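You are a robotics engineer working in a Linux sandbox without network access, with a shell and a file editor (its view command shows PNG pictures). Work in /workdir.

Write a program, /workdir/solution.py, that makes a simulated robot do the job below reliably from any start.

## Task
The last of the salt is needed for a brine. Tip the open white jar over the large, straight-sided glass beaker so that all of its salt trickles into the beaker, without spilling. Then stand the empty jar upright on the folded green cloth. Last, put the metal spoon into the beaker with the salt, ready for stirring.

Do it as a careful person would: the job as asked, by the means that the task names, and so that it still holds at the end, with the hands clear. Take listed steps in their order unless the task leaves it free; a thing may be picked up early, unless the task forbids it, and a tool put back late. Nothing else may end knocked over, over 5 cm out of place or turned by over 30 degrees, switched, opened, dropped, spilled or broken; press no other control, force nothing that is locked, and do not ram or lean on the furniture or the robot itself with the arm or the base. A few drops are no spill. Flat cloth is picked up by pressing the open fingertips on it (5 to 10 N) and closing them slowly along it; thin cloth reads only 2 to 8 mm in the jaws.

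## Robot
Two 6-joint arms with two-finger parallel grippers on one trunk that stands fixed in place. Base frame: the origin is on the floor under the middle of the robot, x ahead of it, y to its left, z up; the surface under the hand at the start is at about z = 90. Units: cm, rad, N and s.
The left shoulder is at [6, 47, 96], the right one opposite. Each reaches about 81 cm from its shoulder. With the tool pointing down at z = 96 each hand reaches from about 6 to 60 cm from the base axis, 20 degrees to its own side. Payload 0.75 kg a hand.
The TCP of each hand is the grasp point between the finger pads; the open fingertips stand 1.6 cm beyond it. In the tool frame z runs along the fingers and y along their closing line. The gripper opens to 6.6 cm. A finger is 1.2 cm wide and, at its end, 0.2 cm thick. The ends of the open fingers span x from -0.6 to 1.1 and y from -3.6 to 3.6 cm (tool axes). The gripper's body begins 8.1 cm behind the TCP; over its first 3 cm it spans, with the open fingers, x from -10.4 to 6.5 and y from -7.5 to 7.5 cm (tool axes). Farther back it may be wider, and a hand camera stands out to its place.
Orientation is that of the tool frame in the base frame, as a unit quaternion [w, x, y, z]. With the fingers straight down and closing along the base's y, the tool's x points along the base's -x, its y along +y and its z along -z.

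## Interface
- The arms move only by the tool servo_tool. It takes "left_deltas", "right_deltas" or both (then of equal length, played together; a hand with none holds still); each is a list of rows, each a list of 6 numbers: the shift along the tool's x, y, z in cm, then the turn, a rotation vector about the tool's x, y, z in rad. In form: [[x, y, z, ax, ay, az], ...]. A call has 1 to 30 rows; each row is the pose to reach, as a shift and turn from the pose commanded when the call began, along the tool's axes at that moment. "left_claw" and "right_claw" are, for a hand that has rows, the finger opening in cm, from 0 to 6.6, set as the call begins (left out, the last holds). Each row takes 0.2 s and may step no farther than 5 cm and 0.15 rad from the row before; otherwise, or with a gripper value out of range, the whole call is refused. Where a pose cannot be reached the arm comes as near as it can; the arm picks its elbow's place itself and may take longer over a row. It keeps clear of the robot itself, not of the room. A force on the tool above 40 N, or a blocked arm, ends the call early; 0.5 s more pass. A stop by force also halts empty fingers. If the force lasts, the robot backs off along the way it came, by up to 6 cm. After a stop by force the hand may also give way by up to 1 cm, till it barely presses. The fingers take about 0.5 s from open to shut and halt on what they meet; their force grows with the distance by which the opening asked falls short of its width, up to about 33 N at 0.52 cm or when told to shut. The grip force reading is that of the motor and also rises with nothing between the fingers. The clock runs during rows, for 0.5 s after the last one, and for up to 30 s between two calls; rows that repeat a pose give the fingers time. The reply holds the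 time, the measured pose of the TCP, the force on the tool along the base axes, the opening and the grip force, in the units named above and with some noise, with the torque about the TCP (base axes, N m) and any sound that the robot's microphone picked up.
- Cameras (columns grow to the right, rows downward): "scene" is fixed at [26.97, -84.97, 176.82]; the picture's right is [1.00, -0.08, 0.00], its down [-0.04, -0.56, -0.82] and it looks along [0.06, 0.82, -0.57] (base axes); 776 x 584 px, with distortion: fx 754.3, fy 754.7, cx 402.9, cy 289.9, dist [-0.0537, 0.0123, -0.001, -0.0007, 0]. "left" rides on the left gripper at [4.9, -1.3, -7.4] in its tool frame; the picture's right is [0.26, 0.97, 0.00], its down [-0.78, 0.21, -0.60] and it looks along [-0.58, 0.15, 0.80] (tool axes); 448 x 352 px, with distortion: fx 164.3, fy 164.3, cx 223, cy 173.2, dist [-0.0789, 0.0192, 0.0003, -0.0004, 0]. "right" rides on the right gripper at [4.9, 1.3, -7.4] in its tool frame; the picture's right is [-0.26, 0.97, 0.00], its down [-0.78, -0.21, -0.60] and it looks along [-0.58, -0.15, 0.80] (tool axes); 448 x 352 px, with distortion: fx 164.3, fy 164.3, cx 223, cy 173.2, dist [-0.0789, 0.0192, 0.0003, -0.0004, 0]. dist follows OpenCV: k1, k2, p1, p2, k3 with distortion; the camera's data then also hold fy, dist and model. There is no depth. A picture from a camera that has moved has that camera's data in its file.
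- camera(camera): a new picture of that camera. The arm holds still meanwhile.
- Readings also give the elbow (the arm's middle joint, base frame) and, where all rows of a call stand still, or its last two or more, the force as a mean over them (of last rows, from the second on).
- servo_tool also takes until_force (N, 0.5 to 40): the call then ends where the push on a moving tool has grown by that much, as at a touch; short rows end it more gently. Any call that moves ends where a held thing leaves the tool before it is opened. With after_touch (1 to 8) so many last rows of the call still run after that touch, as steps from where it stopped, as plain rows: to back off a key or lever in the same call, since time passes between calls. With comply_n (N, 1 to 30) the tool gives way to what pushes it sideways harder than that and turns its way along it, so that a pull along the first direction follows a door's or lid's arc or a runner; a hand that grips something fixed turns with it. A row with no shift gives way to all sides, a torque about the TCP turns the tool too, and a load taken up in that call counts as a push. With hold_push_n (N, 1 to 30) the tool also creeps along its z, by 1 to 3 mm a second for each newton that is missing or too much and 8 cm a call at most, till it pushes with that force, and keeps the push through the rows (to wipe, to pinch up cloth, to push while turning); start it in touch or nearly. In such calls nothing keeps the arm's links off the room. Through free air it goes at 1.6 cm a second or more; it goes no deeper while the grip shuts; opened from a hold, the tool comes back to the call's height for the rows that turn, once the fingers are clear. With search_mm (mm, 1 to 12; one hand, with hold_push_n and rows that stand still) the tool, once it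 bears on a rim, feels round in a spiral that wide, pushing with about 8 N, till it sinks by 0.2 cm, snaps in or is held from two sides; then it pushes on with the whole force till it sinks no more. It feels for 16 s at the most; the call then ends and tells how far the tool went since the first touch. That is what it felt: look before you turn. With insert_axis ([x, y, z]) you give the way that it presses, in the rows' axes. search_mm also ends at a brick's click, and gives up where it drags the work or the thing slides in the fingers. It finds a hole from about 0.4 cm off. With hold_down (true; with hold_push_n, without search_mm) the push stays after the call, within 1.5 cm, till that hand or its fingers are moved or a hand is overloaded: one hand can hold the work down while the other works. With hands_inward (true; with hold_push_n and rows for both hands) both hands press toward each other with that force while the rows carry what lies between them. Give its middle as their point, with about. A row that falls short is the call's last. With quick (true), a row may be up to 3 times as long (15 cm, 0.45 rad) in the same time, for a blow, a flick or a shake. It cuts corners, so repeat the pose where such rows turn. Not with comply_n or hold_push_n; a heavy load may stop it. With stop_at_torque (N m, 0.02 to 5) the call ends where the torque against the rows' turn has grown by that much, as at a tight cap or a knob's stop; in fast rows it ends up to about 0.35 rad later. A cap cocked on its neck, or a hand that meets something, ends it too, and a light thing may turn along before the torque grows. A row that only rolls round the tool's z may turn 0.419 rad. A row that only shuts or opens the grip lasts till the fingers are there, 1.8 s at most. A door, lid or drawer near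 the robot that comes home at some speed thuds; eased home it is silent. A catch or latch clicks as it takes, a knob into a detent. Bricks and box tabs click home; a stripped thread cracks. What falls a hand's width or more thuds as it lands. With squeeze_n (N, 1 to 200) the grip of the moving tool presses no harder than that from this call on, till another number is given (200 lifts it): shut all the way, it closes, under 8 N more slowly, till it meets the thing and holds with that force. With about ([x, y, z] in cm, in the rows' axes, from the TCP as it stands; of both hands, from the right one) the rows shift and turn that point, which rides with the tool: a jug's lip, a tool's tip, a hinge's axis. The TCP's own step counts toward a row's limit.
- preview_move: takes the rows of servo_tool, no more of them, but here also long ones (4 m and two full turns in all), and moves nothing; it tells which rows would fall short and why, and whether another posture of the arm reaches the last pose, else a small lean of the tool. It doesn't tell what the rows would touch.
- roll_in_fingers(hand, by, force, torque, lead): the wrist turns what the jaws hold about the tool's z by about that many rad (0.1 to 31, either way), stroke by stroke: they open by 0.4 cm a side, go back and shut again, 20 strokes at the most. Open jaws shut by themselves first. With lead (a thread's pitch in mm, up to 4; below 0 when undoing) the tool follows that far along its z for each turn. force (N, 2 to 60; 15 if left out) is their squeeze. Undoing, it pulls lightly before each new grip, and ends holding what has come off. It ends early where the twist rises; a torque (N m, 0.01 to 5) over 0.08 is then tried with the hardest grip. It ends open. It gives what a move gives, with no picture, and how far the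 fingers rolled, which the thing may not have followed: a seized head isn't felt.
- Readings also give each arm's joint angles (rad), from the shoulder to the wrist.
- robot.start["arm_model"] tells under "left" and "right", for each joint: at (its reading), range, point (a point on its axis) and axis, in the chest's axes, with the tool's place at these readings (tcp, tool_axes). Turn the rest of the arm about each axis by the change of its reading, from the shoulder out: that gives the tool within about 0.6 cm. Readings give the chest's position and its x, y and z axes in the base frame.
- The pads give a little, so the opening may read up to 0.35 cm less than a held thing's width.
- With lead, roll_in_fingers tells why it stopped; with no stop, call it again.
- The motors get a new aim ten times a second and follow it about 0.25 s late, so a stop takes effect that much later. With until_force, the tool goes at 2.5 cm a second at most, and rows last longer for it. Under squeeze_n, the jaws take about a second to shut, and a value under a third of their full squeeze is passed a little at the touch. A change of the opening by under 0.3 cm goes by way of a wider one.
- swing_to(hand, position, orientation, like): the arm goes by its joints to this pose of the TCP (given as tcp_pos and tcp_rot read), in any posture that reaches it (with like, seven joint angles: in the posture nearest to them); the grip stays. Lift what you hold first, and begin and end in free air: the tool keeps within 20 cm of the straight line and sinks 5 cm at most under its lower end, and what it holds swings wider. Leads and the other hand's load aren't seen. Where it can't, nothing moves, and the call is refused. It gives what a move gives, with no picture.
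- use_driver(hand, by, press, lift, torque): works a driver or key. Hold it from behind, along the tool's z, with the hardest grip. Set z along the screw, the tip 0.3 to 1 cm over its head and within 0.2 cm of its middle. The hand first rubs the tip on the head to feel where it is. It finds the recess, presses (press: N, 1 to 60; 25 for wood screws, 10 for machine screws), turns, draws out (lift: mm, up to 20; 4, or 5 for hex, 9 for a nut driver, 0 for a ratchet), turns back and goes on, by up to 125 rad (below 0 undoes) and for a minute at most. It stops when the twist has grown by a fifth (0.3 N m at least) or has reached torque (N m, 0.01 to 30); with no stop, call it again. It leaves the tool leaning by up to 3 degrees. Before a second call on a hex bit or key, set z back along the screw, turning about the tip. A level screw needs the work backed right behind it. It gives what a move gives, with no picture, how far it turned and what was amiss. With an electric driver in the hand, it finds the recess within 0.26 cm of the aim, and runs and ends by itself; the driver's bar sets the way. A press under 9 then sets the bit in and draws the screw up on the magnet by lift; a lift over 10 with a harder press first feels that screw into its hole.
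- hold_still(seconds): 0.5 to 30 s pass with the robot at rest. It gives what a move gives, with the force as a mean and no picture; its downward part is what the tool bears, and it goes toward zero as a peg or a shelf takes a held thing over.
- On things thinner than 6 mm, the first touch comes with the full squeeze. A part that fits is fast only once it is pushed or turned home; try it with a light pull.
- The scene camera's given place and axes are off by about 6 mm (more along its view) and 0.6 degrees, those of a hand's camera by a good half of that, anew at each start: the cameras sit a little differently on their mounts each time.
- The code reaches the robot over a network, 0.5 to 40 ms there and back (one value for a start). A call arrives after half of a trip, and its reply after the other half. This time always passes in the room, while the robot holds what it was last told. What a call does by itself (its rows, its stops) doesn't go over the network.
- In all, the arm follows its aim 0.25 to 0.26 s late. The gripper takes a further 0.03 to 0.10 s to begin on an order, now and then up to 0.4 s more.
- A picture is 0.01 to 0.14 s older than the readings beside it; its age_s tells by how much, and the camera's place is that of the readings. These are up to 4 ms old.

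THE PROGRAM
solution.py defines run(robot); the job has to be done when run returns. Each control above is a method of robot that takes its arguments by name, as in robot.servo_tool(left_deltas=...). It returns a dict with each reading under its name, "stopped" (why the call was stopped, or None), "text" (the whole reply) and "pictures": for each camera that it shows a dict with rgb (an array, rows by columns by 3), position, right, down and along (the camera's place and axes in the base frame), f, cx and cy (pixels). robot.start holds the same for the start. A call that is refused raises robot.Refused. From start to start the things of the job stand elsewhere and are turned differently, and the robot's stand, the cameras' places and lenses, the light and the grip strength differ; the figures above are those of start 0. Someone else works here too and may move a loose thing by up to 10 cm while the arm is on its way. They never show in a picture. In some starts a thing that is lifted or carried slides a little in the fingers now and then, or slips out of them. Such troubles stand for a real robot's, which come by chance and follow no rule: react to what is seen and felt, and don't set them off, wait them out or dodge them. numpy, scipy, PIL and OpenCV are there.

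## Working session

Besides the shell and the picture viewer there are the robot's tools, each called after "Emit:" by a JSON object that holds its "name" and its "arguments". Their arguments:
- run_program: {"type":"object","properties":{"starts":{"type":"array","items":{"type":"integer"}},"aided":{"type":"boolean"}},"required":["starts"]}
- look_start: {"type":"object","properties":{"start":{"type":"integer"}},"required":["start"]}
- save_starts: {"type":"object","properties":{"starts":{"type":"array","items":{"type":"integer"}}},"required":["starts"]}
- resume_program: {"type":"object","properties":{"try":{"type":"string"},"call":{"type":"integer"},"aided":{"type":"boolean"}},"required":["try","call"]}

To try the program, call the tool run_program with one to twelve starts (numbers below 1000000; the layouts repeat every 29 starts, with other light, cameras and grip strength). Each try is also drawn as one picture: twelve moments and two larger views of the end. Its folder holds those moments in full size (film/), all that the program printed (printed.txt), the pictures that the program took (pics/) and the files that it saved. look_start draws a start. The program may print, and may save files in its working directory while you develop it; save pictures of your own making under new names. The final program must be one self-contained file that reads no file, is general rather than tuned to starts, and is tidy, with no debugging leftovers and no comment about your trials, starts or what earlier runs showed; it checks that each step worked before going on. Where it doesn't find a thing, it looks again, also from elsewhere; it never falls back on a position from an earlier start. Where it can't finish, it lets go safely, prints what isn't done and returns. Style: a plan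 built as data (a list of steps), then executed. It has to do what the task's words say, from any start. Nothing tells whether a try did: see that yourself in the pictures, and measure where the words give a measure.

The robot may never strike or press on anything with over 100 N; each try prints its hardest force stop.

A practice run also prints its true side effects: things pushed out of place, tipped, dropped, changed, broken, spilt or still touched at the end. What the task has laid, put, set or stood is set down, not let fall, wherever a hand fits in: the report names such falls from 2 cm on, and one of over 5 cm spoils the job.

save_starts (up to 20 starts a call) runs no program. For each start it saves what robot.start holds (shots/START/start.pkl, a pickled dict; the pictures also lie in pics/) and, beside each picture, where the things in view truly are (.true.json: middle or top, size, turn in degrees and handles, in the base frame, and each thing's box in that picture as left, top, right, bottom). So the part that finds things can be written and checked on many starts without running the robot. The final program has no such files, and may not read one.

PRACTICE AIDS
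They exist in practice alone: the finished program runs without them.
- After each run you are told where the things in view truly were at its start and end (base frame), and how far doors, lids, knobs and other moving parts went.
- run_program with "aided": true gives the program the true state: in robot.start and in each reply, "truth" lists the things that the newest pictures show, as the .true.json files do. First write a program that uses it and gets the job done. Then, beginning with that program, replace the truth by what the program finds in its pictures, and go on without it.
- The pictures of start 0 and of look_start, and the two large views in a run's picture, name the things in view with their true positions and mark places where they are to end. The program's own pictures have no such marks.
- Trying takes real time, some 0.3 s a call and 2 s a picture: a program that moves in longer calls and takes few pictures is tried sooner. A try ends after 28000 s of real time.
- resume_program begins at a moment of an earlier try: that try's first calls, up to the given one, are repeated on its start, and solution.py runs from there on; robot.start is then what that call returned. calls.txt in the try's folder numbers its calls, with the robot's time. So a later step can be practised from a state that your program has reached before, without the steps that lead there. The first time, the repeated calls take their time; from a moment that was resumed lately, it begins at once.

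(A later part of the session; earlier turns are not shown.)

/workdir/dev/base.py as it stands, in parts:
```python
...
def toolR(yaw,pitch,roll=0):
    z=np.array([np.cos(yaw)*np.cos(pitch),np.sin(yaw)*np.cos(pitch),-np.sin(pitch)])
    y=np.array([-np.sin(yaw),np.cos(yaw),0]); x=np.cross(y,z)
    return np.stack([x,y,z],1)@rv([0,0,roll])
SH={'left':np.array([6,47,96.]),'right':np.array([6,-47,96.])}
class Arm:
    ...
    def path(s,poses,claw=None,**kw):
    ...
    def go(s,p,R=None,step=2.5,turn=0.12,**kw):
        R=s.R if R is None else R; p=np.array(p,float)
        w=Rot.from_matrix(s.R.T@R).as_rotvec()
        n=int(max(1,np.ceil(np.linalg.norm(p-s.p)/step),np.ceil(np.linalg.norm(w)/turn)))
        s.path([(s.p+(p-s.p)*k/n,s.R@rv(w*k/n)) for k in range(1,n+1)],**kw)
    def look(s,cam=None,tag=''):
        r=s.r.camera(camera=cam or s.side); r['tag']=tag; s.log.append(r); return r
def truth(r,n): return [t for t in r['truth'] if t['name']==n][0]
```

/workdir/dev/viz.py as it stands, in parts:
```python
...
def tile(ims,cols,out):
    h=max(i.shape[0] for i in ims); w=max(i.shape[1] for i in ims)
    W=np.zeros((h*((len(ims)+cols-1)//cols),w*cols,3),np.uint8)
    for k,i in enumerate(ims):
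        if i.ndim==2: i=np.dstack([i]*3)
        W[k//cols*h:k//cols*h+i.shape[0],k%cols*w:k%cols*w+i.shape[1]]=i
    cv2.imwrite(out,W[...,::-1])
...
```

View /workdir/pics/v.png

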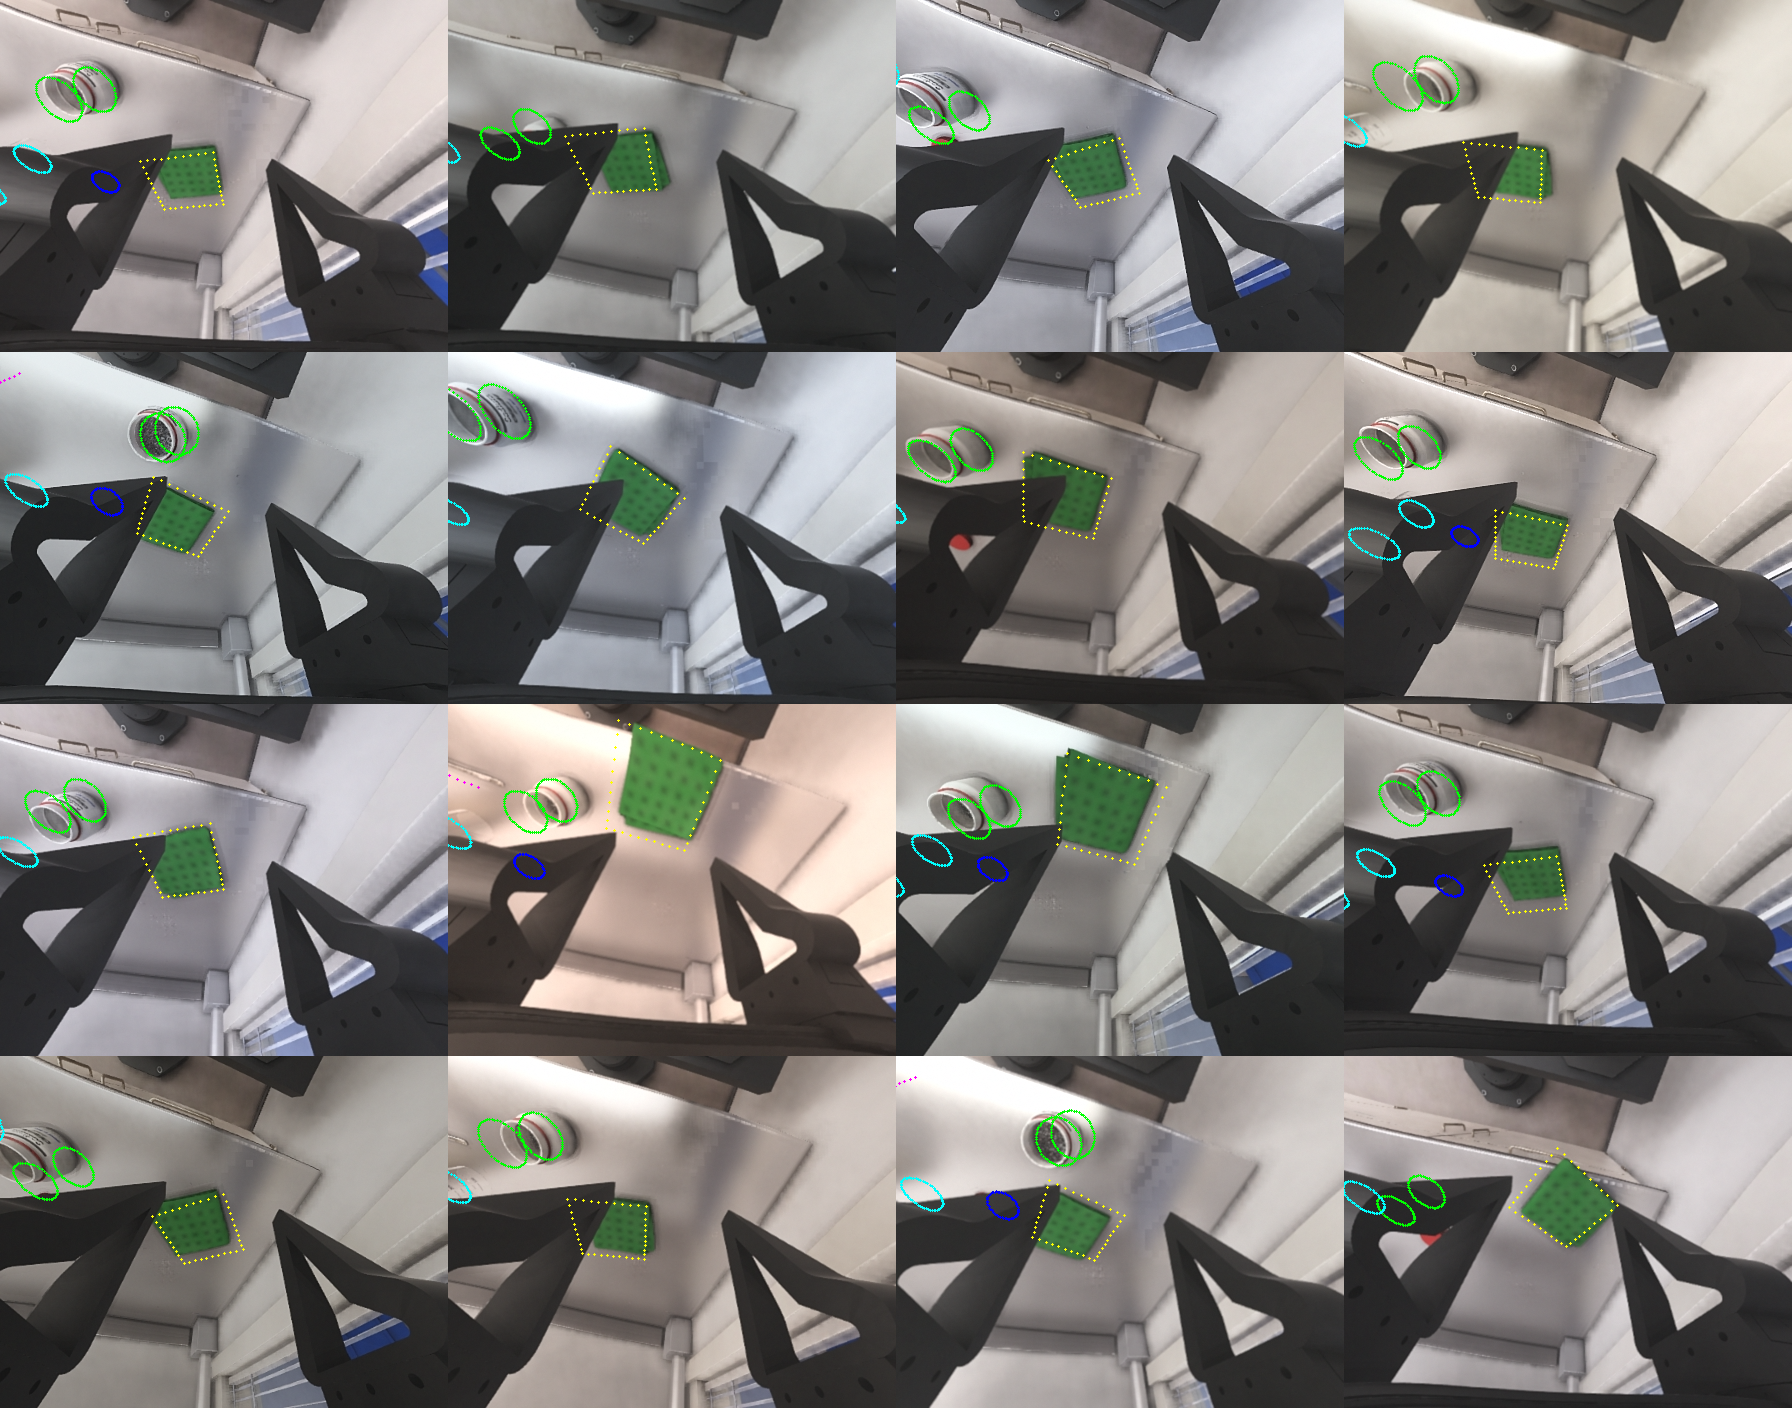

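```bash
cd /workdir; cat >> dev/viz.py <<'E'
def zoom(rgb,l,t,r,b,S,grid=10,gamma=1):
    im=rgb[t:b,l:r]
    if gamma!=1: im=(255*(im/255.)**gamma).astype(np.uint8)
    im=cv2.resize(im,None,fx=S,fy=S,interpolation=cv2.INTER_CUBIC)
    if grid:
        for x in range(-(-l//grid)*grid,r,grid):
            for y in range(-(-t//grid)*grid,b,grid): cv2.circle(im,(int((x-l+.5)*S),int((y-t+.5)*S)),1,(0,160,255),-1)
            cv2.putText(im,str(x),(int((x-l+.5)*S)-10,10),0,.35,(0,90,255))
        for y in range(-(-t//grid)*grid,b,grid): cv2.putText(im,str(y),(0,int((y-t+.5)*S)+4),0,.35,(0,90,255))
    return im
E
cat > dev/t.py <<'E'
import sys; sys.path.insert(0,'dev')
from viz import *
log=pickle.load(open('runs/003_start0/log.pkl','rb'))
P=[r['pictures']['left'] for r in log if 'left' in r['pictures']]
tile([zoom(P[4]['rgb'],150,0,330,190,5),zoom(P[1]['rgb'],175,5,265,110,9)],2,'pics/v.png')
E
python3 dev/t.py
```

```text
(no output)
```

View /workdir/pics/v.png

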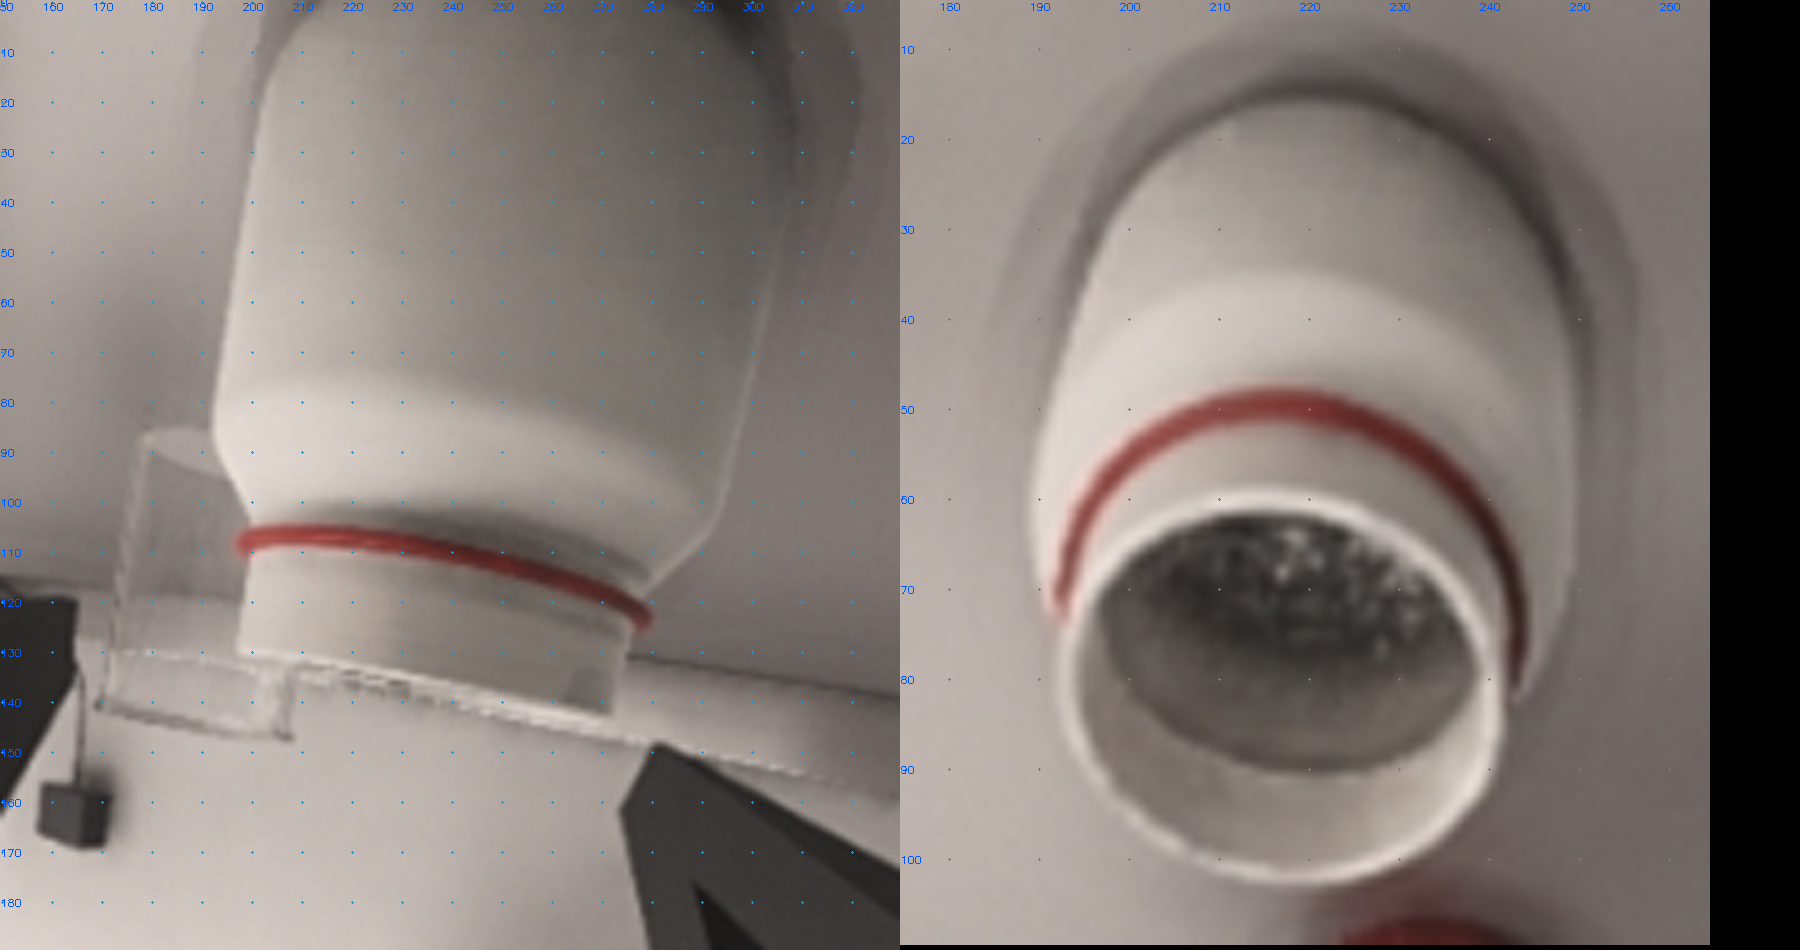

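```bash
cd /workdir; cat > dev/vis0.py <<'E'
import numpy as np, cv2
from scipy.ndimage import map_coordinates
from scipy.spatial.transform import Rotation as Rot
UP=np.array([0,0,1.])
def unit(v): v=np.asarray(v,float); return v/(np.linalg.norm(v,axis=-1,keepdims=True)+1e-12)
def rv(v): return Rot.from_rotvec(v).as_matrix()
class View:
    def __init__(s,p):
        s.rgb=p['rgb']; s.pos=np.array(p['position'],float)
        s.R=Rot.from_matrix(np.stack([p['right'],p['down'],p['along']],1)).as_matrix()
        s.K=np.array([[p['f'],0,p['cx']],[0,p['fy'],p['cy']],[0,0,1.]]); s.dist=np.array(p['dist'],float)
        f=cv2.GaussianBlur(s.rgb.astype(np.float32),(0,0),0.6)
        s.grey=np.log(f.mean(2)+10); s.red=np.log((f[...,0]+10)/(np.maximum(f[...,1],f[...,2])+10)); s.red-=np.median(s.red)
        s.ok=np.ones(s.grey.shape,np.float32)
    def proj(s,X):
        c=(np.asarray(X,float)-s.pos)@s.R
        z=np.maximum(c[...,2],1e-3); x=c[...,0]/z; y=c[...,1]/z; k1,k2,p1,p2,k3=s.dist; r2=np.minimum(x*x+y*y,9)
        g=1+k1*r2+k2*r2*r2
        return np.stack([s.K[0,0]*(x*g+2*p1*x*y+p2*(r2+2*x*x))+s.K[0,2],s.K[1,1]*(y*g+p1*(r2+2*y*y)+2*p2*x*y)+s.K[1,2]],-1)
    def rays(s,uv):
        n=cv2.undistortPointsIter(np.asarray(uv,float).reshape(-1,1,2),s.K,s.dist,None,None,(3,30,1e-6))[:,0]
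        return unit(np.c_[n,np.ones(len(n))])@s.R.T
def samp(im,uv,cval=None):
    return map_coordinates(im,[uv[...,1],uv[...,0]],order=1,mode='nearest' if cval is None else 'constant',cval=cval or 0)
STEP,RED,BRIGHT,DARK=0,1,2,3
def fit(views,model,x0,sig,reaches=(8,6,4,3,2,2),x=None):
    x0=np.array(x0,float); x=x0.copy() if x is None else np.array(x,float); sig=np.array(sig,float)
    for reach in reaches:
        Js=[];ds=[];ws=[]; n=0
        for v in views:
            X,T,kind,vis=model(x,v); uv=v.proj(X); t=unit(v.proj(X+.01*T)-uv); nrm=np.c_[-t[:,1],t[:,0]]
            off=np.arange(-reach-3,reach+3.01,.5); P=uv[:,None]+off[None,:,None]*nrm[:,None]
            vis=vis&(samp(v.ok,P[:,len(off)//2-4:len(off)//2+5],0).min(1)>.9)
            g=samp(v.grey,P); r=samp(v.red,P); c=slice(6,-6)
            sh=lambda a,k:a[:,6+k:a.shape[1]-6+k]
            resp=np.choose(kind[:,None],[np.abs(sh(g,2)-sh(g,-2))/.08,((sh(r,-2)+sh(r,0)+sh(r,2))/3-np.maximum(sh(r,6),sh(r,-6)))/.1,(sh(g,0)-(sh(g,4)+sh(g,-4))/2)/.08,-(sh(g,0)-(sh(g,4)+sh(g,-4))/2)/.08])
            sc=np.sqrt(np.maximum(resp,0))*np.exp(-.5*(off[c]/(1.2*reach))**2)
            pk=np.zeros_like(sc,bool); pk[:,1:-1]=(resp[:,1:-1]>=resp[:,:-2])&(resp[:,1:-1]>resp[:,2:])
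            k=np.clip((sc*pk).argmax(1),1,sc.shape[1]-2); i=np.arange(len(k))
            a,b,cc=resp[i,k-1],resp[i,k],resp[i,k+1]
            d=off[c][k]+.5*np.clip(.5*(a-cc)/np.minimum(a-2*b+cc,-1e-6),-.5,.5)
            w=np.clip(b-.15,0,1)*vis*pk[i,k]
            J=np.stack([((v.proj(model(x+e*1e-3,v)[0])-uv)*nrm).sum(1)/1e-3 for e in np.eye(len(x))],1)
            Js.append(J[vis]);ds.append(d[vis]);ws.append(w[vis])
        J=np.vstack(Js);d=np.concatenate(ds);w=np.concatenate(ws); dx=np.zeros(len(x))
        for sc in (reach,reach/2,reach/3,max(.6,reach/4)):
            W=w/(1+((d-J@dx)/sc)**2)**2
            H=J.T@(W[:,None]*J)+np.diag(1/sig**2)
            dx=np.linalg.solve(H,J.T@(W*d)+(x0-x)/sig**2)
        x=x+dx
    return x,(w*(np.abs(d-J@dx)<1)).sum()/max(len(w),1),len(w),np.sqrt(np.diag(np.linalg.inv(H)))
def frame(axis,toward):
    u=unit(toward-axis*(toward@axis)); return u,np.cross(axis,u)
def jar_curves(top,axis,eye,S):
    rn,rr,hr,rb,hs,hb,rw=S
    u,w=frame(axis,eye-top); D=(eye-top)@u; Hh=(eye-top)@axis; out=[]
    def arc(r,h,a0,a1,n,kind,vis=True):
        a=np.linspace(a0,a1,n)[:,None]
        out.append((top-h*axis+r*(np.cos(a)*u+np.sin(a)*w),-np.sin(a)*u+np.cos(a)*w,np.full(n,kind),np.full(n,vis)))
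    def sides(r,h0,h1,n):
        a=np.arccos(min(r/D,1))
        for sg in(-1,1): out.append((top-np.linspace(h0,h1,n)[:,None]*axis+r*(np.cos(a)*u+sg*np.sin(a)*w),np.tile(axis,(n,1)),np.full(n,STEP),np.full(n,D>1.3*r)))
    a=np.arccos(min(rn/D,1)); 
    arc(rr,hr,-a-.1,a+.1,30,RED)
    seen=Hh/np.hypot(D,Hh)>.2
    arc(rn-rw,0,-np.pi,np.pi*.95,40,BRIGHT,seen)
    arc(rn,0,-a,a,20,STEP,Hh<0.3)
    sides(rn,.25,hr-.4,5); sides(rb,hs+.2,hb-.6,12)
    b=np.arccos(min(rb/D,1)); arc(rb-.1,hb,-b*.9,b*.9,20,STEP,D>1.3*rb)
    arc(rb,hs,-b*.8,b*.8,12,STEP,D>1.3*rb)
    return [np.concatenate(z) for z in zip(*out)]
def show(v,cur,S=3,box=None):
    im=cv2.resize(v.rgb,None,fx=S,fy=S,interpolation=cv2.INTER_CUBIC); U=v.proj(cur[0][cur[3]])
    for u in U:
        if np.abs(u).max()<3000: cv2.circle(im,(int((u[0]+.5)*S),int((u[1]+.5)*S)),1,(0,255,0),-1)
    if box:
        l,t=np.maximum((U.min(0)-box)*S,0).astype(int); r,b=((U.max(0)+box)*S).astype(int); im=im[t:b,l:r]
    return im
E
cat > dev/t.py <<'E'
import sys; sys.path.insert(0,'dev')
from viz import *
from vis0 import *
log=pickle.load(open('runs/003_start0/log.pkl','rb'))
V=[View(r['pictures']['left']) for r in log if 'left' in r['pictures']][1:]
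tops=[(217.5,80),(240,50),(231,112),(235,136)]
x0=[]
for i,(v,t) in enumerate(zip(V,tops)):
    v.i=i; d=np.linalg.norm(np.array([38,25,98.3])-v.pos)*.95
    x0+=list(v.pos+v.rays(t)[0]*d)+[0,0]
S=[3.1,3.25,1.6,4.0,3.3,8.3,.1]
def model(x,v):
    y=x[5*v.i:5*v.i+5]; return jar_curves(y[:3],unit([y[3],y[4],1]),v.pos,x[-7:])
x,q,n,sd=fit(V,model,x0+S,[3,3,3,.2,.2]*4+[.001]*7,(10,8,8,6,4))
x,q,n,sd=fit(V,model,x,[3,3,3,.2,.2]*4+[.3,.3,.3,.001,.3,.3,.1],(5,4,4,3,3,2,2))
print(x[:20].reshape(4,5).round(2),x[20:].round(2),q,n,sd[20:].round(3))
tile([show(v,model(x,v),5,12) for v in V],2,'pics/v.png')
E
python3 dev/t.py
```

```text
[[3.648e+01 2.473e+01 9.822e+01 3.000e-02 4.000e-02]
 [3.724e+01 2.567e+01 9.751e+01 5.000e-02 4.000e-02]
 [3.770e+01 2.607e+01 9.746e+01 4.000e-02 3.000e-02]
 [3.798e+01 2.651e+01 9.752e+01 4.000e-02 2.000e-02]] [3.1  3.21 1.54 4.   3.11 8.1  0.16] 0.8887939 383 [0.023 0.023 0.039 0.001 0.052 0.103 0.029]
```

View /workdir/pics/v.png

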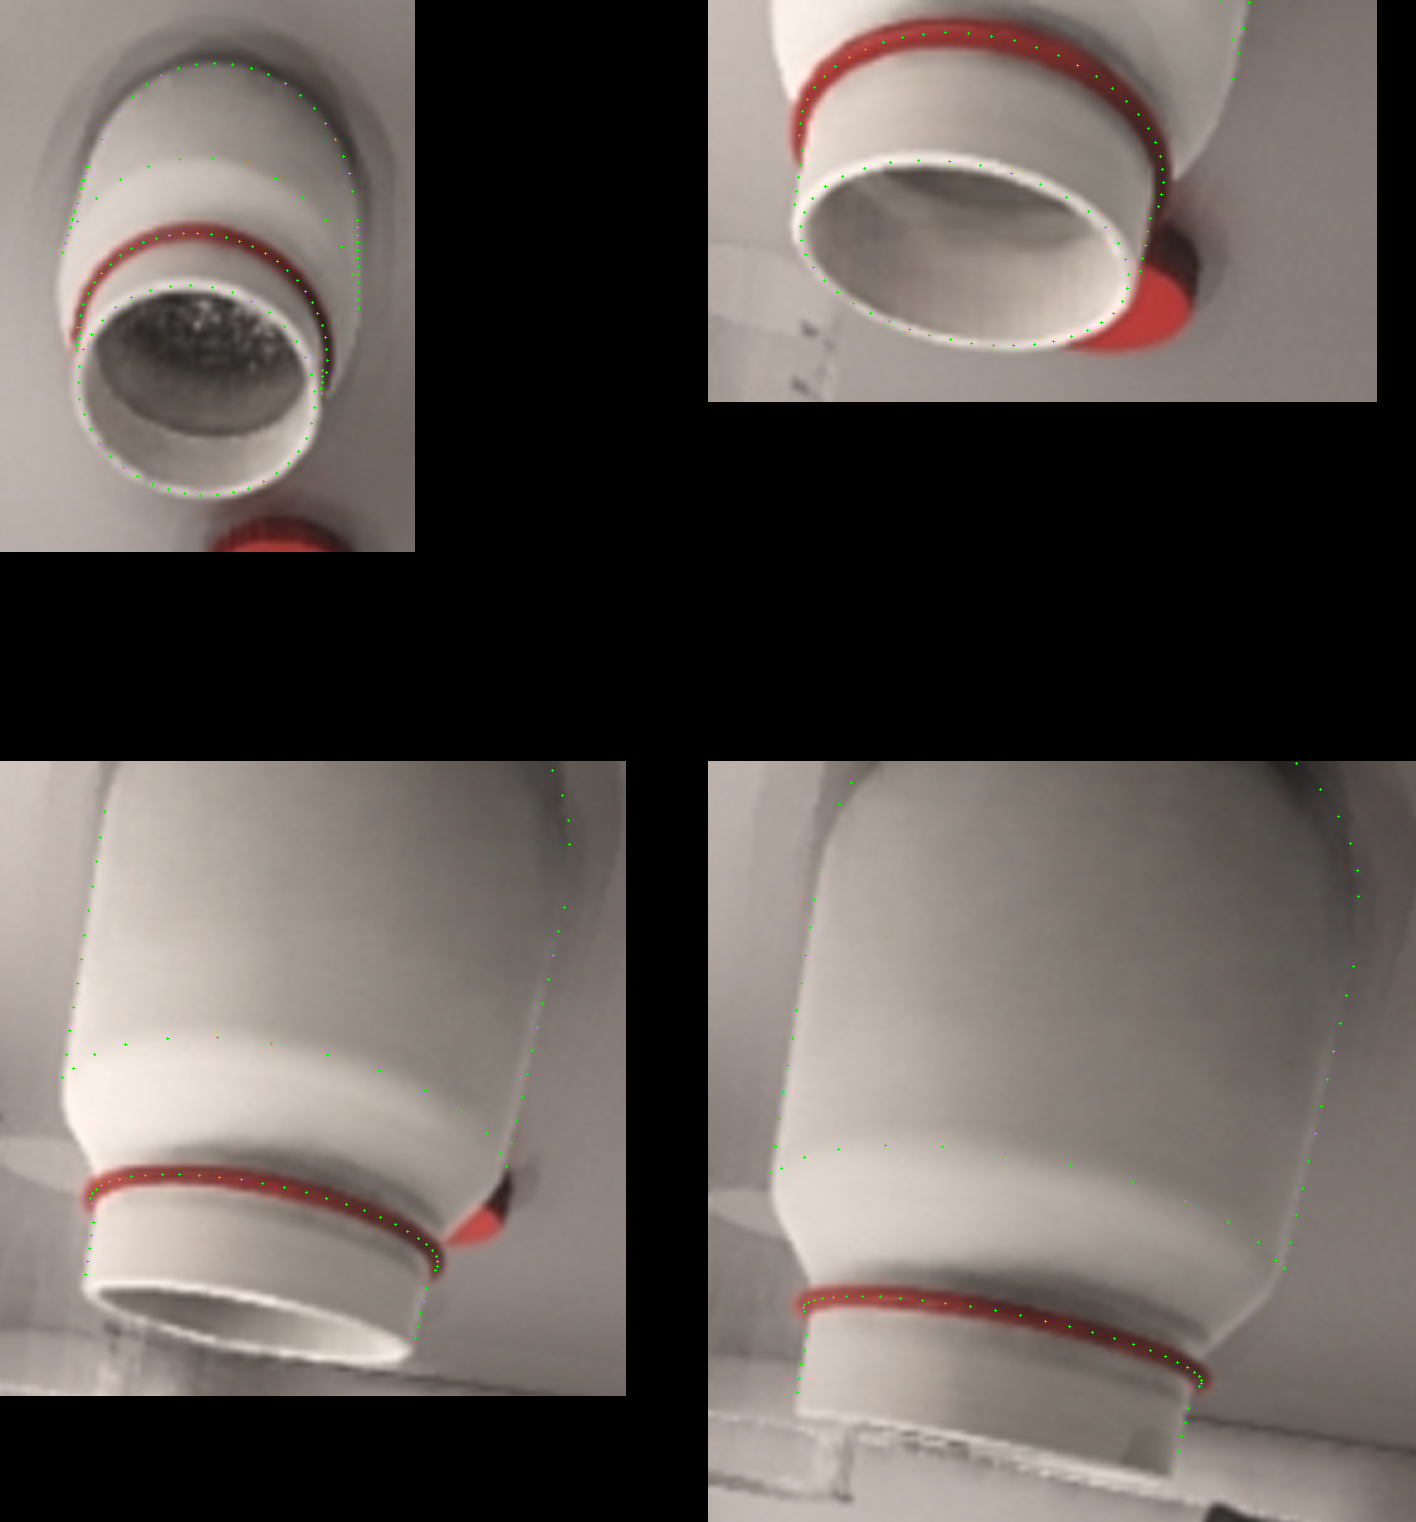

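```bash
cd /workdir; cat > dev/e2.py <<'E'
def run(robot):
    log=[robot.start]; A=Arm(robot,'left',log); Rr=Arm(robot,'right',log)
    try:
        J=np.array(truth(robot.start,'salt jar')['centre'])
        for w in (4,2,0,6.6):
            A.path([(A.p,A.R)]*4,claw=w); A.look(tag='finger')
        d=J-SH['left']; yaw=np.arctan2(d[1],d[0])
        G=np.array([J[0],J[1],98.])
        D=np.radians
        for dy,pit,roll,back,up in [(0,85,0,4,12),(0,60,0,8,10),(0,60,40,8,10),(0,60,0,8,10),(0,60,-40,8,10),(0,60,0,8,10),(25,60,0,8,8),(0,60,0,8,10),(-25,60,0,8,8),(0,60,0,8,10),(0,60,90,8,8),(0,60,160,8,8),(0,60,-90,8,8),(0,60,-160,8,8),(0,60,0,8,10),(0,40,0,10,4),(0,25,0,10,2),(0,10,0,10,3),(0,40,0,18,2),(0,70,0,3,2)]:
            R=toolR(yaw+D(dy),D(pit),D(roll))
            if abs(roll)>=90 and dy==0 and roll==-90: A.go(A.p,toolR(yaw,D(60),0))
            A.go(G-R[:,2]*back+UP*up,R); A.look(tag='pose')
        A.look('scene')
    finally:
        pickle.dump(log,open('log.pkl','wb'))
E
cat dev/base.py dev/e2.py > solution.py
```

```text
(no output)
```

Emit:
{"name": "run_program", "arguments": {"starts": [2,21,10], "aided": true}}

```text
start 2: the program ran to its end; ended at 53 s after 50 calls; force stops 0; side effects: none; picture: runs/004_start2/film.png
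truly, at the start (base frame, cm): salt jar middle [44.4, 19.4, 94.1], turned 123.0 degrees; large beaker middle [55.7, -4.9, 95.6], turned 100.0 degrees; folded cleaning cloth middle [48.4, 38.3, 91.0], turned -160.0 degrees; sample spoon middle [36.8, -11.9, 90.7], turned 132.0 degrees; analytical balance door middle [43.2, -35.2, 111.8], turned to 0.0 degrees (shut 0.0, open 100.0); analytical balance tare key middle [34.0, -40.0, 95.6], slid to -0.0 (shut 0.0, open 0.2); analytical balance middle [48.8, -35.0, 109.2], turned 0.0 degrees; analytical balance weighing pan middle [52.0, -35.0, 97.0], slid to -0.0 (shut 0.0, open 0.1); plastic beaker middle [44.0, -73.0, 95.6], turned 100.0 degrees
truly, at the end (base frame, cm): salt jar middle [44.4, 19.4, 94.1], turned 123.0 degrees; large beaker middle [55.7, -4.9, 95.6], turned 100.0 degrees; folded cleaning cloth middle [48.4, 38.3, 91.0], turned -160.0 degrees; sample spoon middle [36.8, -11.9, 90.7], turned 132.0 degrees; analytical balance door middle [43.2, -35.2, 111.8], turned to 0.0 degrees (shut 0.0, open 100.0); analytical balance tare key middle [34.0, -40.0, 95.6], slid to -0.0 (shut 0.0, open 0.2); lid middle [58.0, 5.0, 90.7], turned 0.0 degrees; analytical balance middle [48.8, -35.0, 109.2], turned 0.0 degrees; analytical balance weighing pan middle [52.0, -35.0, 97.0], slid to -0.0 (shut 0.0, open 0.1); standards drawer middle [46.5, 38.3, 74.7], slid to 0.0 (shut 0.0, open 38.0); plastic beaker middle [44.0, -73.0, 95.6], turned 100.0 degrees
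truly, parts that move: analytical balance door turns from 0 (shut) to 100 (open) degrees: 0 at the start, 0 to 0 on the way, 0 at the end; analytical balance tare key slides from 0 (shut) to 2 (open) mm: -0 at the start, -0 to -0 on the way, -0 at the end; analytical balance weighing pan slides from 0 (shut) to 1 (open) mm: -0 at the start, -0 to -0 on the way, -0 at the end; standards drawer slides from 0 (shut) to 380 (open) mm: 0 at the start, 0 to 0 on the way, 0 at the end
 F [10.5, -4.5, 4.6] w 6.57 0.1 q [0.628, -0.044, 0.0, 1.44, -0.009, 1.25, 0.014] None
t 19.1 cmd [ 40.47  20.14 112.93] err [-0.07  0.05  0.06] [ 0.3 -0.2 -0.1] F [-4.6, 6.5, -3.3] w 6.57 0.3 q [0.794, -0.021, 0.0, 1.452, -0.305, 1.281, 0.627] None
t 20.6 cmd [ 41.15  21.73 114.93] err [ 0.32 -0.38 -1.58] [1.8 1.5 0.1] F [-0.1, -2.0, -9.3] w 6.57 0.1 q [0.634, -0.037, 0.0, 1.445, -0.016, 1.248, 0.01] None
t 22.0 cmd [ 42.44  22.89 112.93] err [-0.17 -0.01  0.13] [ 0.3 -0.5  0.3] F [-7.9, 2.2, -4.2] w 6.57 0.1 q [0.463, -0.026, 0.0, 1.456, 0.286, 1.274, -0.616] None
t 23.3 cmd [ 41.15  21.73 114.93] err [ 0.32 -0.13 -1.64] [ 1.4  1.8 -0.3] F [5.2, -2.6, -2.1] w 6.57 0.1 q [0.621, -0.04, 0.0, 1.452, 0.0, 1.248, -0.009] None
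t 26.6 cmd [ 41.15  21.73 112.93] err [ 0.35 -0.32 -1.11] [1.1 1.3 0.2] F [15.0, -10.5, 8.5] w 6.57 0.1 q [0.628, -0.049, 0.0, 1.515, -0.007, 1.182, -1.564] None
t 29.3 cmd [ 41.15  21.73 112.93] err [ 0.31 -0.3  -1.08] [1.1 1.2 0.5] F [10.7, -8.0, 4.7] w 6.57 0.0 q [0.63, -0.052, 0.0, 1.517, -0.01, 1.182, -2.779] None
t 34.7 cmd [ 41.15  21.73 112.93] err [ 0.31 -0.27 -1.05] [ 1.2  0.9 -0.5] F [10.1, -7.1, 3.2] w 6.57 0.1 q [0.627, -0.054, 0.0, 1.52, -0.007, 1.178, -0.007] None
t 38.0 cmd [ 41.15  21.73 112.93] err [ 0.26 -0.26 -1.02] [ 1.4  0.9 -0.5] F [9.0, -7.5, 4.7] w 6.57 0.1 q [0.627, -0.056, 0.0, 1.52, -0.005, 1.178, 1.562] None
t 40.8 cmd [ 41.15  21.73 112.93] err [ 0.28 -0.2  -1.  ] [ 1.1  0.9 -0.2] F [10.6, -6.5, 6.6] w 6.57 0.0 q [0.627, -0.056, 0.0, 1.52, -0.009, 1.178, 2.793] None
t 46.1 cmd [ 41.15  21.73 114.93] err [ 0.06 -0.07 -0.76] [0.7 0.9 0.4] F [-5.0, 4.2, -8.0] w 6.57 0.0 q [0.627, -0.058, 0.0, 1.449, -0.007, 1.248, 0.01] None
t 47.2 cmd [ 38.18  23.87 108.43] err [ 0.23 -0.32 -0.66] [ 1.3  1.3 -0.1] F [10.2, -9.6, 3.5] w 6.57 0.0 q [0.63, -0.342, 0.0, 2.086, -0.012, 0.555, 0.009] None
t 48.3 cmd [ 37.04  24.69 104.23] err [ 0.29  0.03 -0.64] [1.  1.4 0.3] F [12.6, -7.7, 0.0] w 6.57 0.1 q [0.618, -0.401, 0.0, 2.435, -0.058, 0.003, 0.056] None
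t 49.5 cmd [ 36.4   25.15 102.74] err [0.15 0.09 0.42] [ 0.2 -0.6  0.3] F [0.6, 0.5, 8.6] w 6.57 0.1 q [0.623, -0.353, 0.0, 2.641, 0.014, -0.55, -0.021] None
t 51.0 cmd [ 33.2   27.45 111.57] err [ 0.17  0.01 -0.94] [0.8 0.3 0.3] F [0.2, -1.0, -9.0] w 6.57 0.0 q [0.627, -0.581, 0.0, 2.173, -0.019, 0.691, 0.014] None
t 53.0 cmd [ 43.57  20.   102.82] err [-0.06  0.2  -0.1 ] [ 0.3 -0.2 -0.1] F [-11.9, 9.0, -7.4] w 6.57 0.1 q [0.623, 0.119, 0.0, 1.571, -0.007, 1.103, 0.0] None

start 21: the program ran to its end; ended at 54 s after 50 calls; force stops 1, the hardest at 40 N; side effects: salt jar is still touched; picture: runs/004_start21/film.png
truly, at the start (base frame, cm): salt jar middle [38.0, 19.3, 94.1], turned -57.0 degrees; large beaker middle [55.0, 14.4, 95.6], turned -166.0 degrees; folded cleaning cloth middle [55.4, 43.3, 91.0], turned 0.0 degrees; sample spoon middle [45.1, -3.5, 90.7], turned 172.0 degrees; analytical balance door middle [43.2, -40.2, 111.8], turned to 0.0 degrees (shut 0.0, open 100.0); analytical balance tare key middle [34.0, -45.0, 95.6], slid to -0.0 (shut 0.0, open 0.2); analytical balance middle [48.8, -40.0, 109.2], turned 0.0 degrees; analytical balance weighing pan middle [52.0, -40.0, 97.0], slid to -0.0 (shut 0.0, open 0.1); plastic beaker middle [44.0, -78.0, 95.6], turned 100.0 degrees; lid middle [58.0, 26.9, 90.7], turned 0.0 degrees
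truly, at the end (base frame, cm): salt jar middle [38.8, 18.4, 94.6], turned -53.0 degrees; large beaker middle [55.0, 14.4, 95.6], turned -166.0 degrees; folded cleaning cloth middle [55.4, 43.3, 91.0], turned 0.0 degrees; sample spoon middle [45.1, -3.5, 90.7], turned 172.0 degrees; analytical balance door middle [43.2, -40.2, 111.8], turned to 0.0 degrees (shut 0.0, open 100.0); analytical balance tare key middle [34.0, -45.0, 95.6], slid to -0.0 (shut 0.0, open 0.2); lid middle [58.0, 26.9, 90.7], turned 0.0 degrees; analytical balance middle [48.8, -40.0, 109.2], turned 0.0 degrees; analytical balance weighing pan middle [52.0, -40.0, 97.0], slid to -0.0 (shut 0.0, open 0.1); standards drawer middle [46.5, 33.3, 74.7], slid to 0.0 (shut 0.0, open 38.0); plastic beaker middle [44.0, -78.0, 95.6], turned 100.0 degrees
truly, parts that move: analytical balance door turns from 0 (shut) to 100 (open) degrees: 0 at the start, 0 to 0 on the way, 0 at the end; analytical balance tare key slides from 0 (shut) to 2 (open) mm: -0 at the start, -0 to -0 on the way, -0 at the end; analytical balance weighing pan slides from 0 (shut) to 1 (open) mm: -0 at the start, -0 to -0 on the way, -0 at the end; standards drawer slides from 0 (shut) to 380 (open) mm: 0 at the start, 0 to 0 on the way, 0 at the end
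1.92 112.93] err [ 0.08 -0.19 -0.66] [ 1.1  0.5 -0.5] F [8.6, -6.9, 5.3] w 6.55 0.0 q [0.719, -0.229, 0.0, 1.693, -0.005, 1.173, 1.566] None
t 41.5 cmd [ 34.98  21.92 112.93] err [ 0.12 -0.14 -0.64] [ 1.2  0.5 -0.3] F [4.5, -3.5, 1.6] w 6.55 0.1 q [0.719, -0.229, 0.0, 1.693, -0.009, 1.171, 2.791] None
t 46.9 cmd [ 34.98  21.92 114.93] err [-0.01  0.06 -0.45] [0.5 0.5 0.5] F [-5.0, 5.1, -9.5] w 6.55 0.0 q [0.716, -0.229, 0.0, 1.621, -0.007, 1.237, 0.012] None
t 48.1 cmd [ 32.21  24.31 108.43] err [ 0.2  -0.1  -0.35] [ 1.2  0.9 -0.2] F [9.0, -7.2, 4.2] w 6.55 0.0 q [0.71, -0.524, 0.0, 2.217, 0.003, 0.602, -0.012] None
t 49.3 cmd [ 31.15  25.23 104.23] err [ 0.15 -0.2  -0.38] [ 1.2  0.7 -0.2] F [9.6, -8.5, 1.2] w 6.55 0.0 q [0.714, -0.606, 0.0, 2.564, 0.003, 0.07, -0.012] None
t 50.5 cmd [ 30.55  25.75 102.74] err [0.06 0.04 0.45] [ 0.  -0.3 -0.1] F [0.9, 2.6, 7.2] w 6.55 0.0 q [0.707, -0.576, 0.0, 2.782, -0.014, -0.464, 0.007] None
t 52.0 cmd [ 27.57  28.32 111.57] err [ 2.35 -1.05 -6.26] [-5.2 -6.2  1.6] F [7.1, -5.4, 4.0] w 6.55 0.0 q [0.695, -0.716, 0.0, 2.512, -0.023, 0.333, 0.024] stopped in row 5 (left hand): the force on the tool passed its limit at 40 N (the readings are from after the stop); the commanded pose is now the measured one
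time_s: 52.0
left_tcp_pos: [29.92, 27.27, 105.31]
left_tcp_rot: [0.457, 0.294, 0.823, -0.163]
left_ft_force: [7.1, -5.4, 4.0]
left_ft_torque: [0.16, 0.14, 0.01]
left_width: 6.55
left_finger_force: 0.0
left_joint angles: [0.695, -0.716, 0.0, 2.512, -0.023, 0.333, 0.024]
left_elbow: [-5.73, 56.68, 122.58]
right_tcp_pos: [30.04, -46.94, 115.84]
right_tcp_rot: [-0.004, -0.002, 1.0, 0.001]
right_ft_force: [0.9, -1.0, 0.9]
right_ft_torque: [0.02, -0.08, 0.05]
right_width: 6.62
right_finger_force: 0.0
right_joint angles: [0.0, -0.335, 0.0, 1.583, 0.002, 1.902, -0.002]
right_elbow: [1.4, -46.71, 126.28]
left joints allow a turn about the tool's z of: [3.142, -2.967]
the left upper arm leant on something, up to 56 N
chest position: [0.04, -0.04, 95.99]
chest axes: [[1.0, 0.0, -0.0004], [0.0, 1.0, 0.0006], [0.0004, -0.0006, 1.0]]
hardest press of base, trunk or arm so far: 55 N
stops so far: 1, the hardest at 40 N
stopped in row 5 (left hand): the force on the tool passed its limit at 40 N (the readings are from after the stop); the commanded pose is now the measured one
t 53.9 cmd [ 37.22  19.97 102.82] err [ 3.13 -1.75 -3.01] [-6.9 -7.6  1.6] F [-10.1, 5.4, 4.9] w 6.63 0.7 q [0.696, 0.005, 0.0, 1.868, 0.002, 0.742, 0.009] None

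start 10: the program ran to its end; ended at 55 s after 50 calls; force stops 0; side effects: none; picture: runs/004_start10/film.png
truly, at the start (base frame, cm): salt jar middle [39.2, 9.7, 94.1], turned -30.0 degrees; large beaker middle [56.6, 1.0, 95.6], turned -60.0 degrees; folded cleaning cloth middle [52.8, 38.8, 91.0], turned -66.0 degrees; sample spoon middle [36.6, -5.1, 90.7], turned -110.0 degrees; analytical balance door middle [38.2, -35.2, 111.8], turned to 0.0 degrees (shut 0.0, open 100.0); analytical balance tare key middle [29.0, -40.0, 95.6], slid to -0.0 (shut 0.0, open 0.2); plastic beaker middle [39.0, -73.0, 95.6], turned 100.0 degrees; analytical balance middle [43.8, -35.0, 109.2], turned 0.0 degrees; analytical balance weighing pan middle [47.0, -35.0, 97.0], slid to -0.0 (shut 0.0, open 0.1); standards drawer middle [41.5, 38.3, 74.7], slid to 0.0 (shut 0.0, open 38.0)
truly, at the end (base frame, cm): salt jar middle [39.2, 9.7, 94.1], turned -30.0 degrees; large beaker middle [56.6, 1.0, 95.6], turned -60.0 degrees; folded cleaning cloth middle [52.8, 38.8, 91.0], turned -66.0 degrees; sample spoon middle [36.6, -5.1, 90.7], turned -110.0 degrees; analytical balance door middle [38.2, -35.2, 111.8], turned to 0.0 degrees (shut 0.0, open 100.0); lid middle [58.4, 15.0, 90.7], turned 0.0 degrees; analytical balance tare key middle [29.0, -40.0, 95.6], slid to -0.0 (shut 0.0, open 0.2); plastic beaker middle [39.0, -73.0, 95.6], turned 100.0 degrees; analytical balance middle [43.8, -35.0, 109.2], turned 0.0 degrees; analytical balance weighing pan middle [47.0, -35.0, 97.0], slid to -0.0 (shut 0.0, open 0.1); standards drawer middle [41.5, 38.3, 74.7], slid to 0.0 (shut 0.0, open 38.0); archive drawer middle [41.5, -21.5, 74.7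], slid to 0.0 (shut 0.0, open 38.0)
truly, parts that move: analytical balance door turns from 0 (shut) to 100 (open) degrees: 0 at the start, 0 to 0 on the way, 0 at the end; analytical balance tare key slides from 0 (shut) to 2 (open) mm: -0 at the start, -0 to -0 on the way, -0 at the end; analytical balance weighing pan slides from 0 (shut) to 1 (open) mm: -0 at the start, -0 to -0 on the way, -0 at the end; standards drawer slides from 0 (shut) to 380 (open) mm: 0 at the start, 0 to 0 on the way, 0 at the end; archive drawer slides from 0 (shut) to 380 (open) mm: 0 at the start, 0 to 0 on the way, 0 at the end
16] [1.3 0.8 1.3] F [3.0, -2.2, -2.2] w 6.57 0.2 q [0.845, 0.021, 0.0, 1.367, -0.017, 1.258, 0.023] None
t 20.6 cmd [ 35.53  11.28 112.93] err [-0.31  0.84 -0.33] [0.6 0.1 0.4] F [-7.0, 13.5, -10.2] w 6.57 0.0 q [1.0, 0.047, 0.0, 1.381, -0.302, 1.292, 0.618] None
t 22.0 cmd [ 36.54  12.69 114.93] err [-0.13  0.34 -1.92] [2.4 1.1 0.8] F [-0.5, -0.4, -9.5] w 6.57 0.0 q [0.848, 0.028, 0.0, 1.379, -0.021, 1.257, 0.017] None
t 23.4 cmd [ 38.05  13.53 112.93] err [-0.41  0.82  0.04] [ 0.3 -0.6  0.9] F [-1.2, 0.5, 2.3] w 6.57 0.1 q [0.684, 0.037, 0.0, 1.382, 0.279, 1.279, -0.604] None
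t 24.7 cmd [ 36.54  12.69 114.93] err [ 0.02  0.44 -1.87] [1.9 1.5 0.9] F [-1.3, 0.5, -10.1] w 6.57 0.0 q [0.84, 0.028, 0.0, 1.377, -0.009, 1.255, 0.012] None
t 28.1 cmd [ 36.54  12.69 112.93] err [ 0.05  0.43 -1.26] [1.5 0.9 1.4] F [11.6, -13.5, 9.6] w 6.57 0.2 q [0.843, 0.012, 0.0, 1.447, -0.017, 1.189, -1.548] None
t 30.9 cmd [ 36.54  12.69 112.93] err [-0.04  0.48 -1.22] [1.6 0.9 1.1] F [4.5, -5.8, 0.5] w 6.57 0.0 q [0.843, 0.01, 0.0, 1.447, -0.016, 1.19, -2.773] None
t 36.3 cmd [ 36.54  12.69 112.93] err [-0.05  0.52 -1.22] [1.7 0.6 0.8] F [6.6, -5.7, 2.1] w 6.57 0.1 q [0.845, 0.009, 0.0, 1.45, -0.021, 1.19, 0.014] None
t 39.6 cmd [ 36.54  12.69 112.93] err [-0.14  0.47 -1.2 ] [1.7 0.6 0.3] F [4.1, -5.7, 0.5] w 6.57 0.1 q [0.845, 0.009, 0.0, 1.45, -0.014, 1.189, 1.576] None
t 42.5 cmd [ 36.54  12.69 112.93] err [-0.12  0.54 -1.16] [1.8 0.6 0.7] F [3.5, -3.8, -1.2] w 6.57 0.1 q [0.845, 0.007, 0.0, 1.45, -0.019, 1.189, 2.806] None
t 47.9 cmd [ 36.54  12.69 114.93] err [-0.27  0.77 -0.9 ] [1.1 0.7 1.4] F [-7.2, 8.0, -11.3] w 6.57 0.0 q [0.845, 0.007, 0.0, 1.377, -0.017, 1.258, 0.024] None
t 49.1 cmd [ 34.11  15.42 108.43] err [-0.01  0.57 -0.86] [1.6 0.8 1. ] F [9.5, -9.8, 2.9] w 6.57 0.1 q [0.843, -0.278, 0.0, 2.037, -0.033, 0.543, 0.031] None
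t 50.3 cmd [ 33.17  16.47 104.23] err [ 0.01  0.38 -0.35] [2.7 2.  0.7] F [9.3, -11.3, 2.8] w 6.57 0.1 q [0.845, -0.33, 0.0, 2.347, -0.291, 0.049, 0.291] None
t 51.1 cmd [ 32.65  17.06 102.74] err [ 0.52 -0.19  1.11] [13.6 11.4  0.5] F [9.8, -10.3, 2.4] w 6.57 0.1 q [0.843, -0.33, 0.0, 2.354, -0.326, 0.033, 0.318] None
t 52.9 cmd [ 30.03  20.   111.57] err [ 1.87 -1.77  2.18] [12.5 10.6  1. ] F [-6.8, 10.5, -10.7] w 6.57 0.1 q [0.848, -0.264, 0.0, 1.705, -0.021, 1.117, 0.021] None
t 54.9 cmd [ 38.52  10.47 102.82] err [-0.05  0.7  -1.07] [12.5 10.8  0.9] F [-15.3, 16.1, -8.9] w 6.57 0.0 q [0.838, 0.4, 0.0, 1.157, -0.007, 1.525, 0.007] None
```

```bash
cd /workdir; cat > dev/t.py <<'E'
import sys; sys.path.insert(0,'dev')
from viz import *
from vis0 import *
log=pickle.load(open('runs/004_start10/log.pkl','rb'))
P=[r for r in log if r.get('tag')=='finger']
print([r['left_width'] for r in P])
tile([zoom(r['pictures']['left']['rgb'],80,100,380,330,3,20,.55) for r in P],2,'pics/v.png')
ims=[]
for s in (0,3,20,26):
    d=pickle.load(open(f'shots/{s}/start.pkl','rb')); ims.append(zoom(d['pictures']['scene']['rgb'],0,0,776,584,1.2,50))
tile(ims,2,'pics/w.png')
E
python3 dev/t.py
```

```text
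Traceback (most recent call last):
  File "/workdir/dev/t.py", line 6, in <module>
    print([r['left_width'] for r in P])
           ~^^^^^^^^^^^^^^
KeyError: 'left_width'
```

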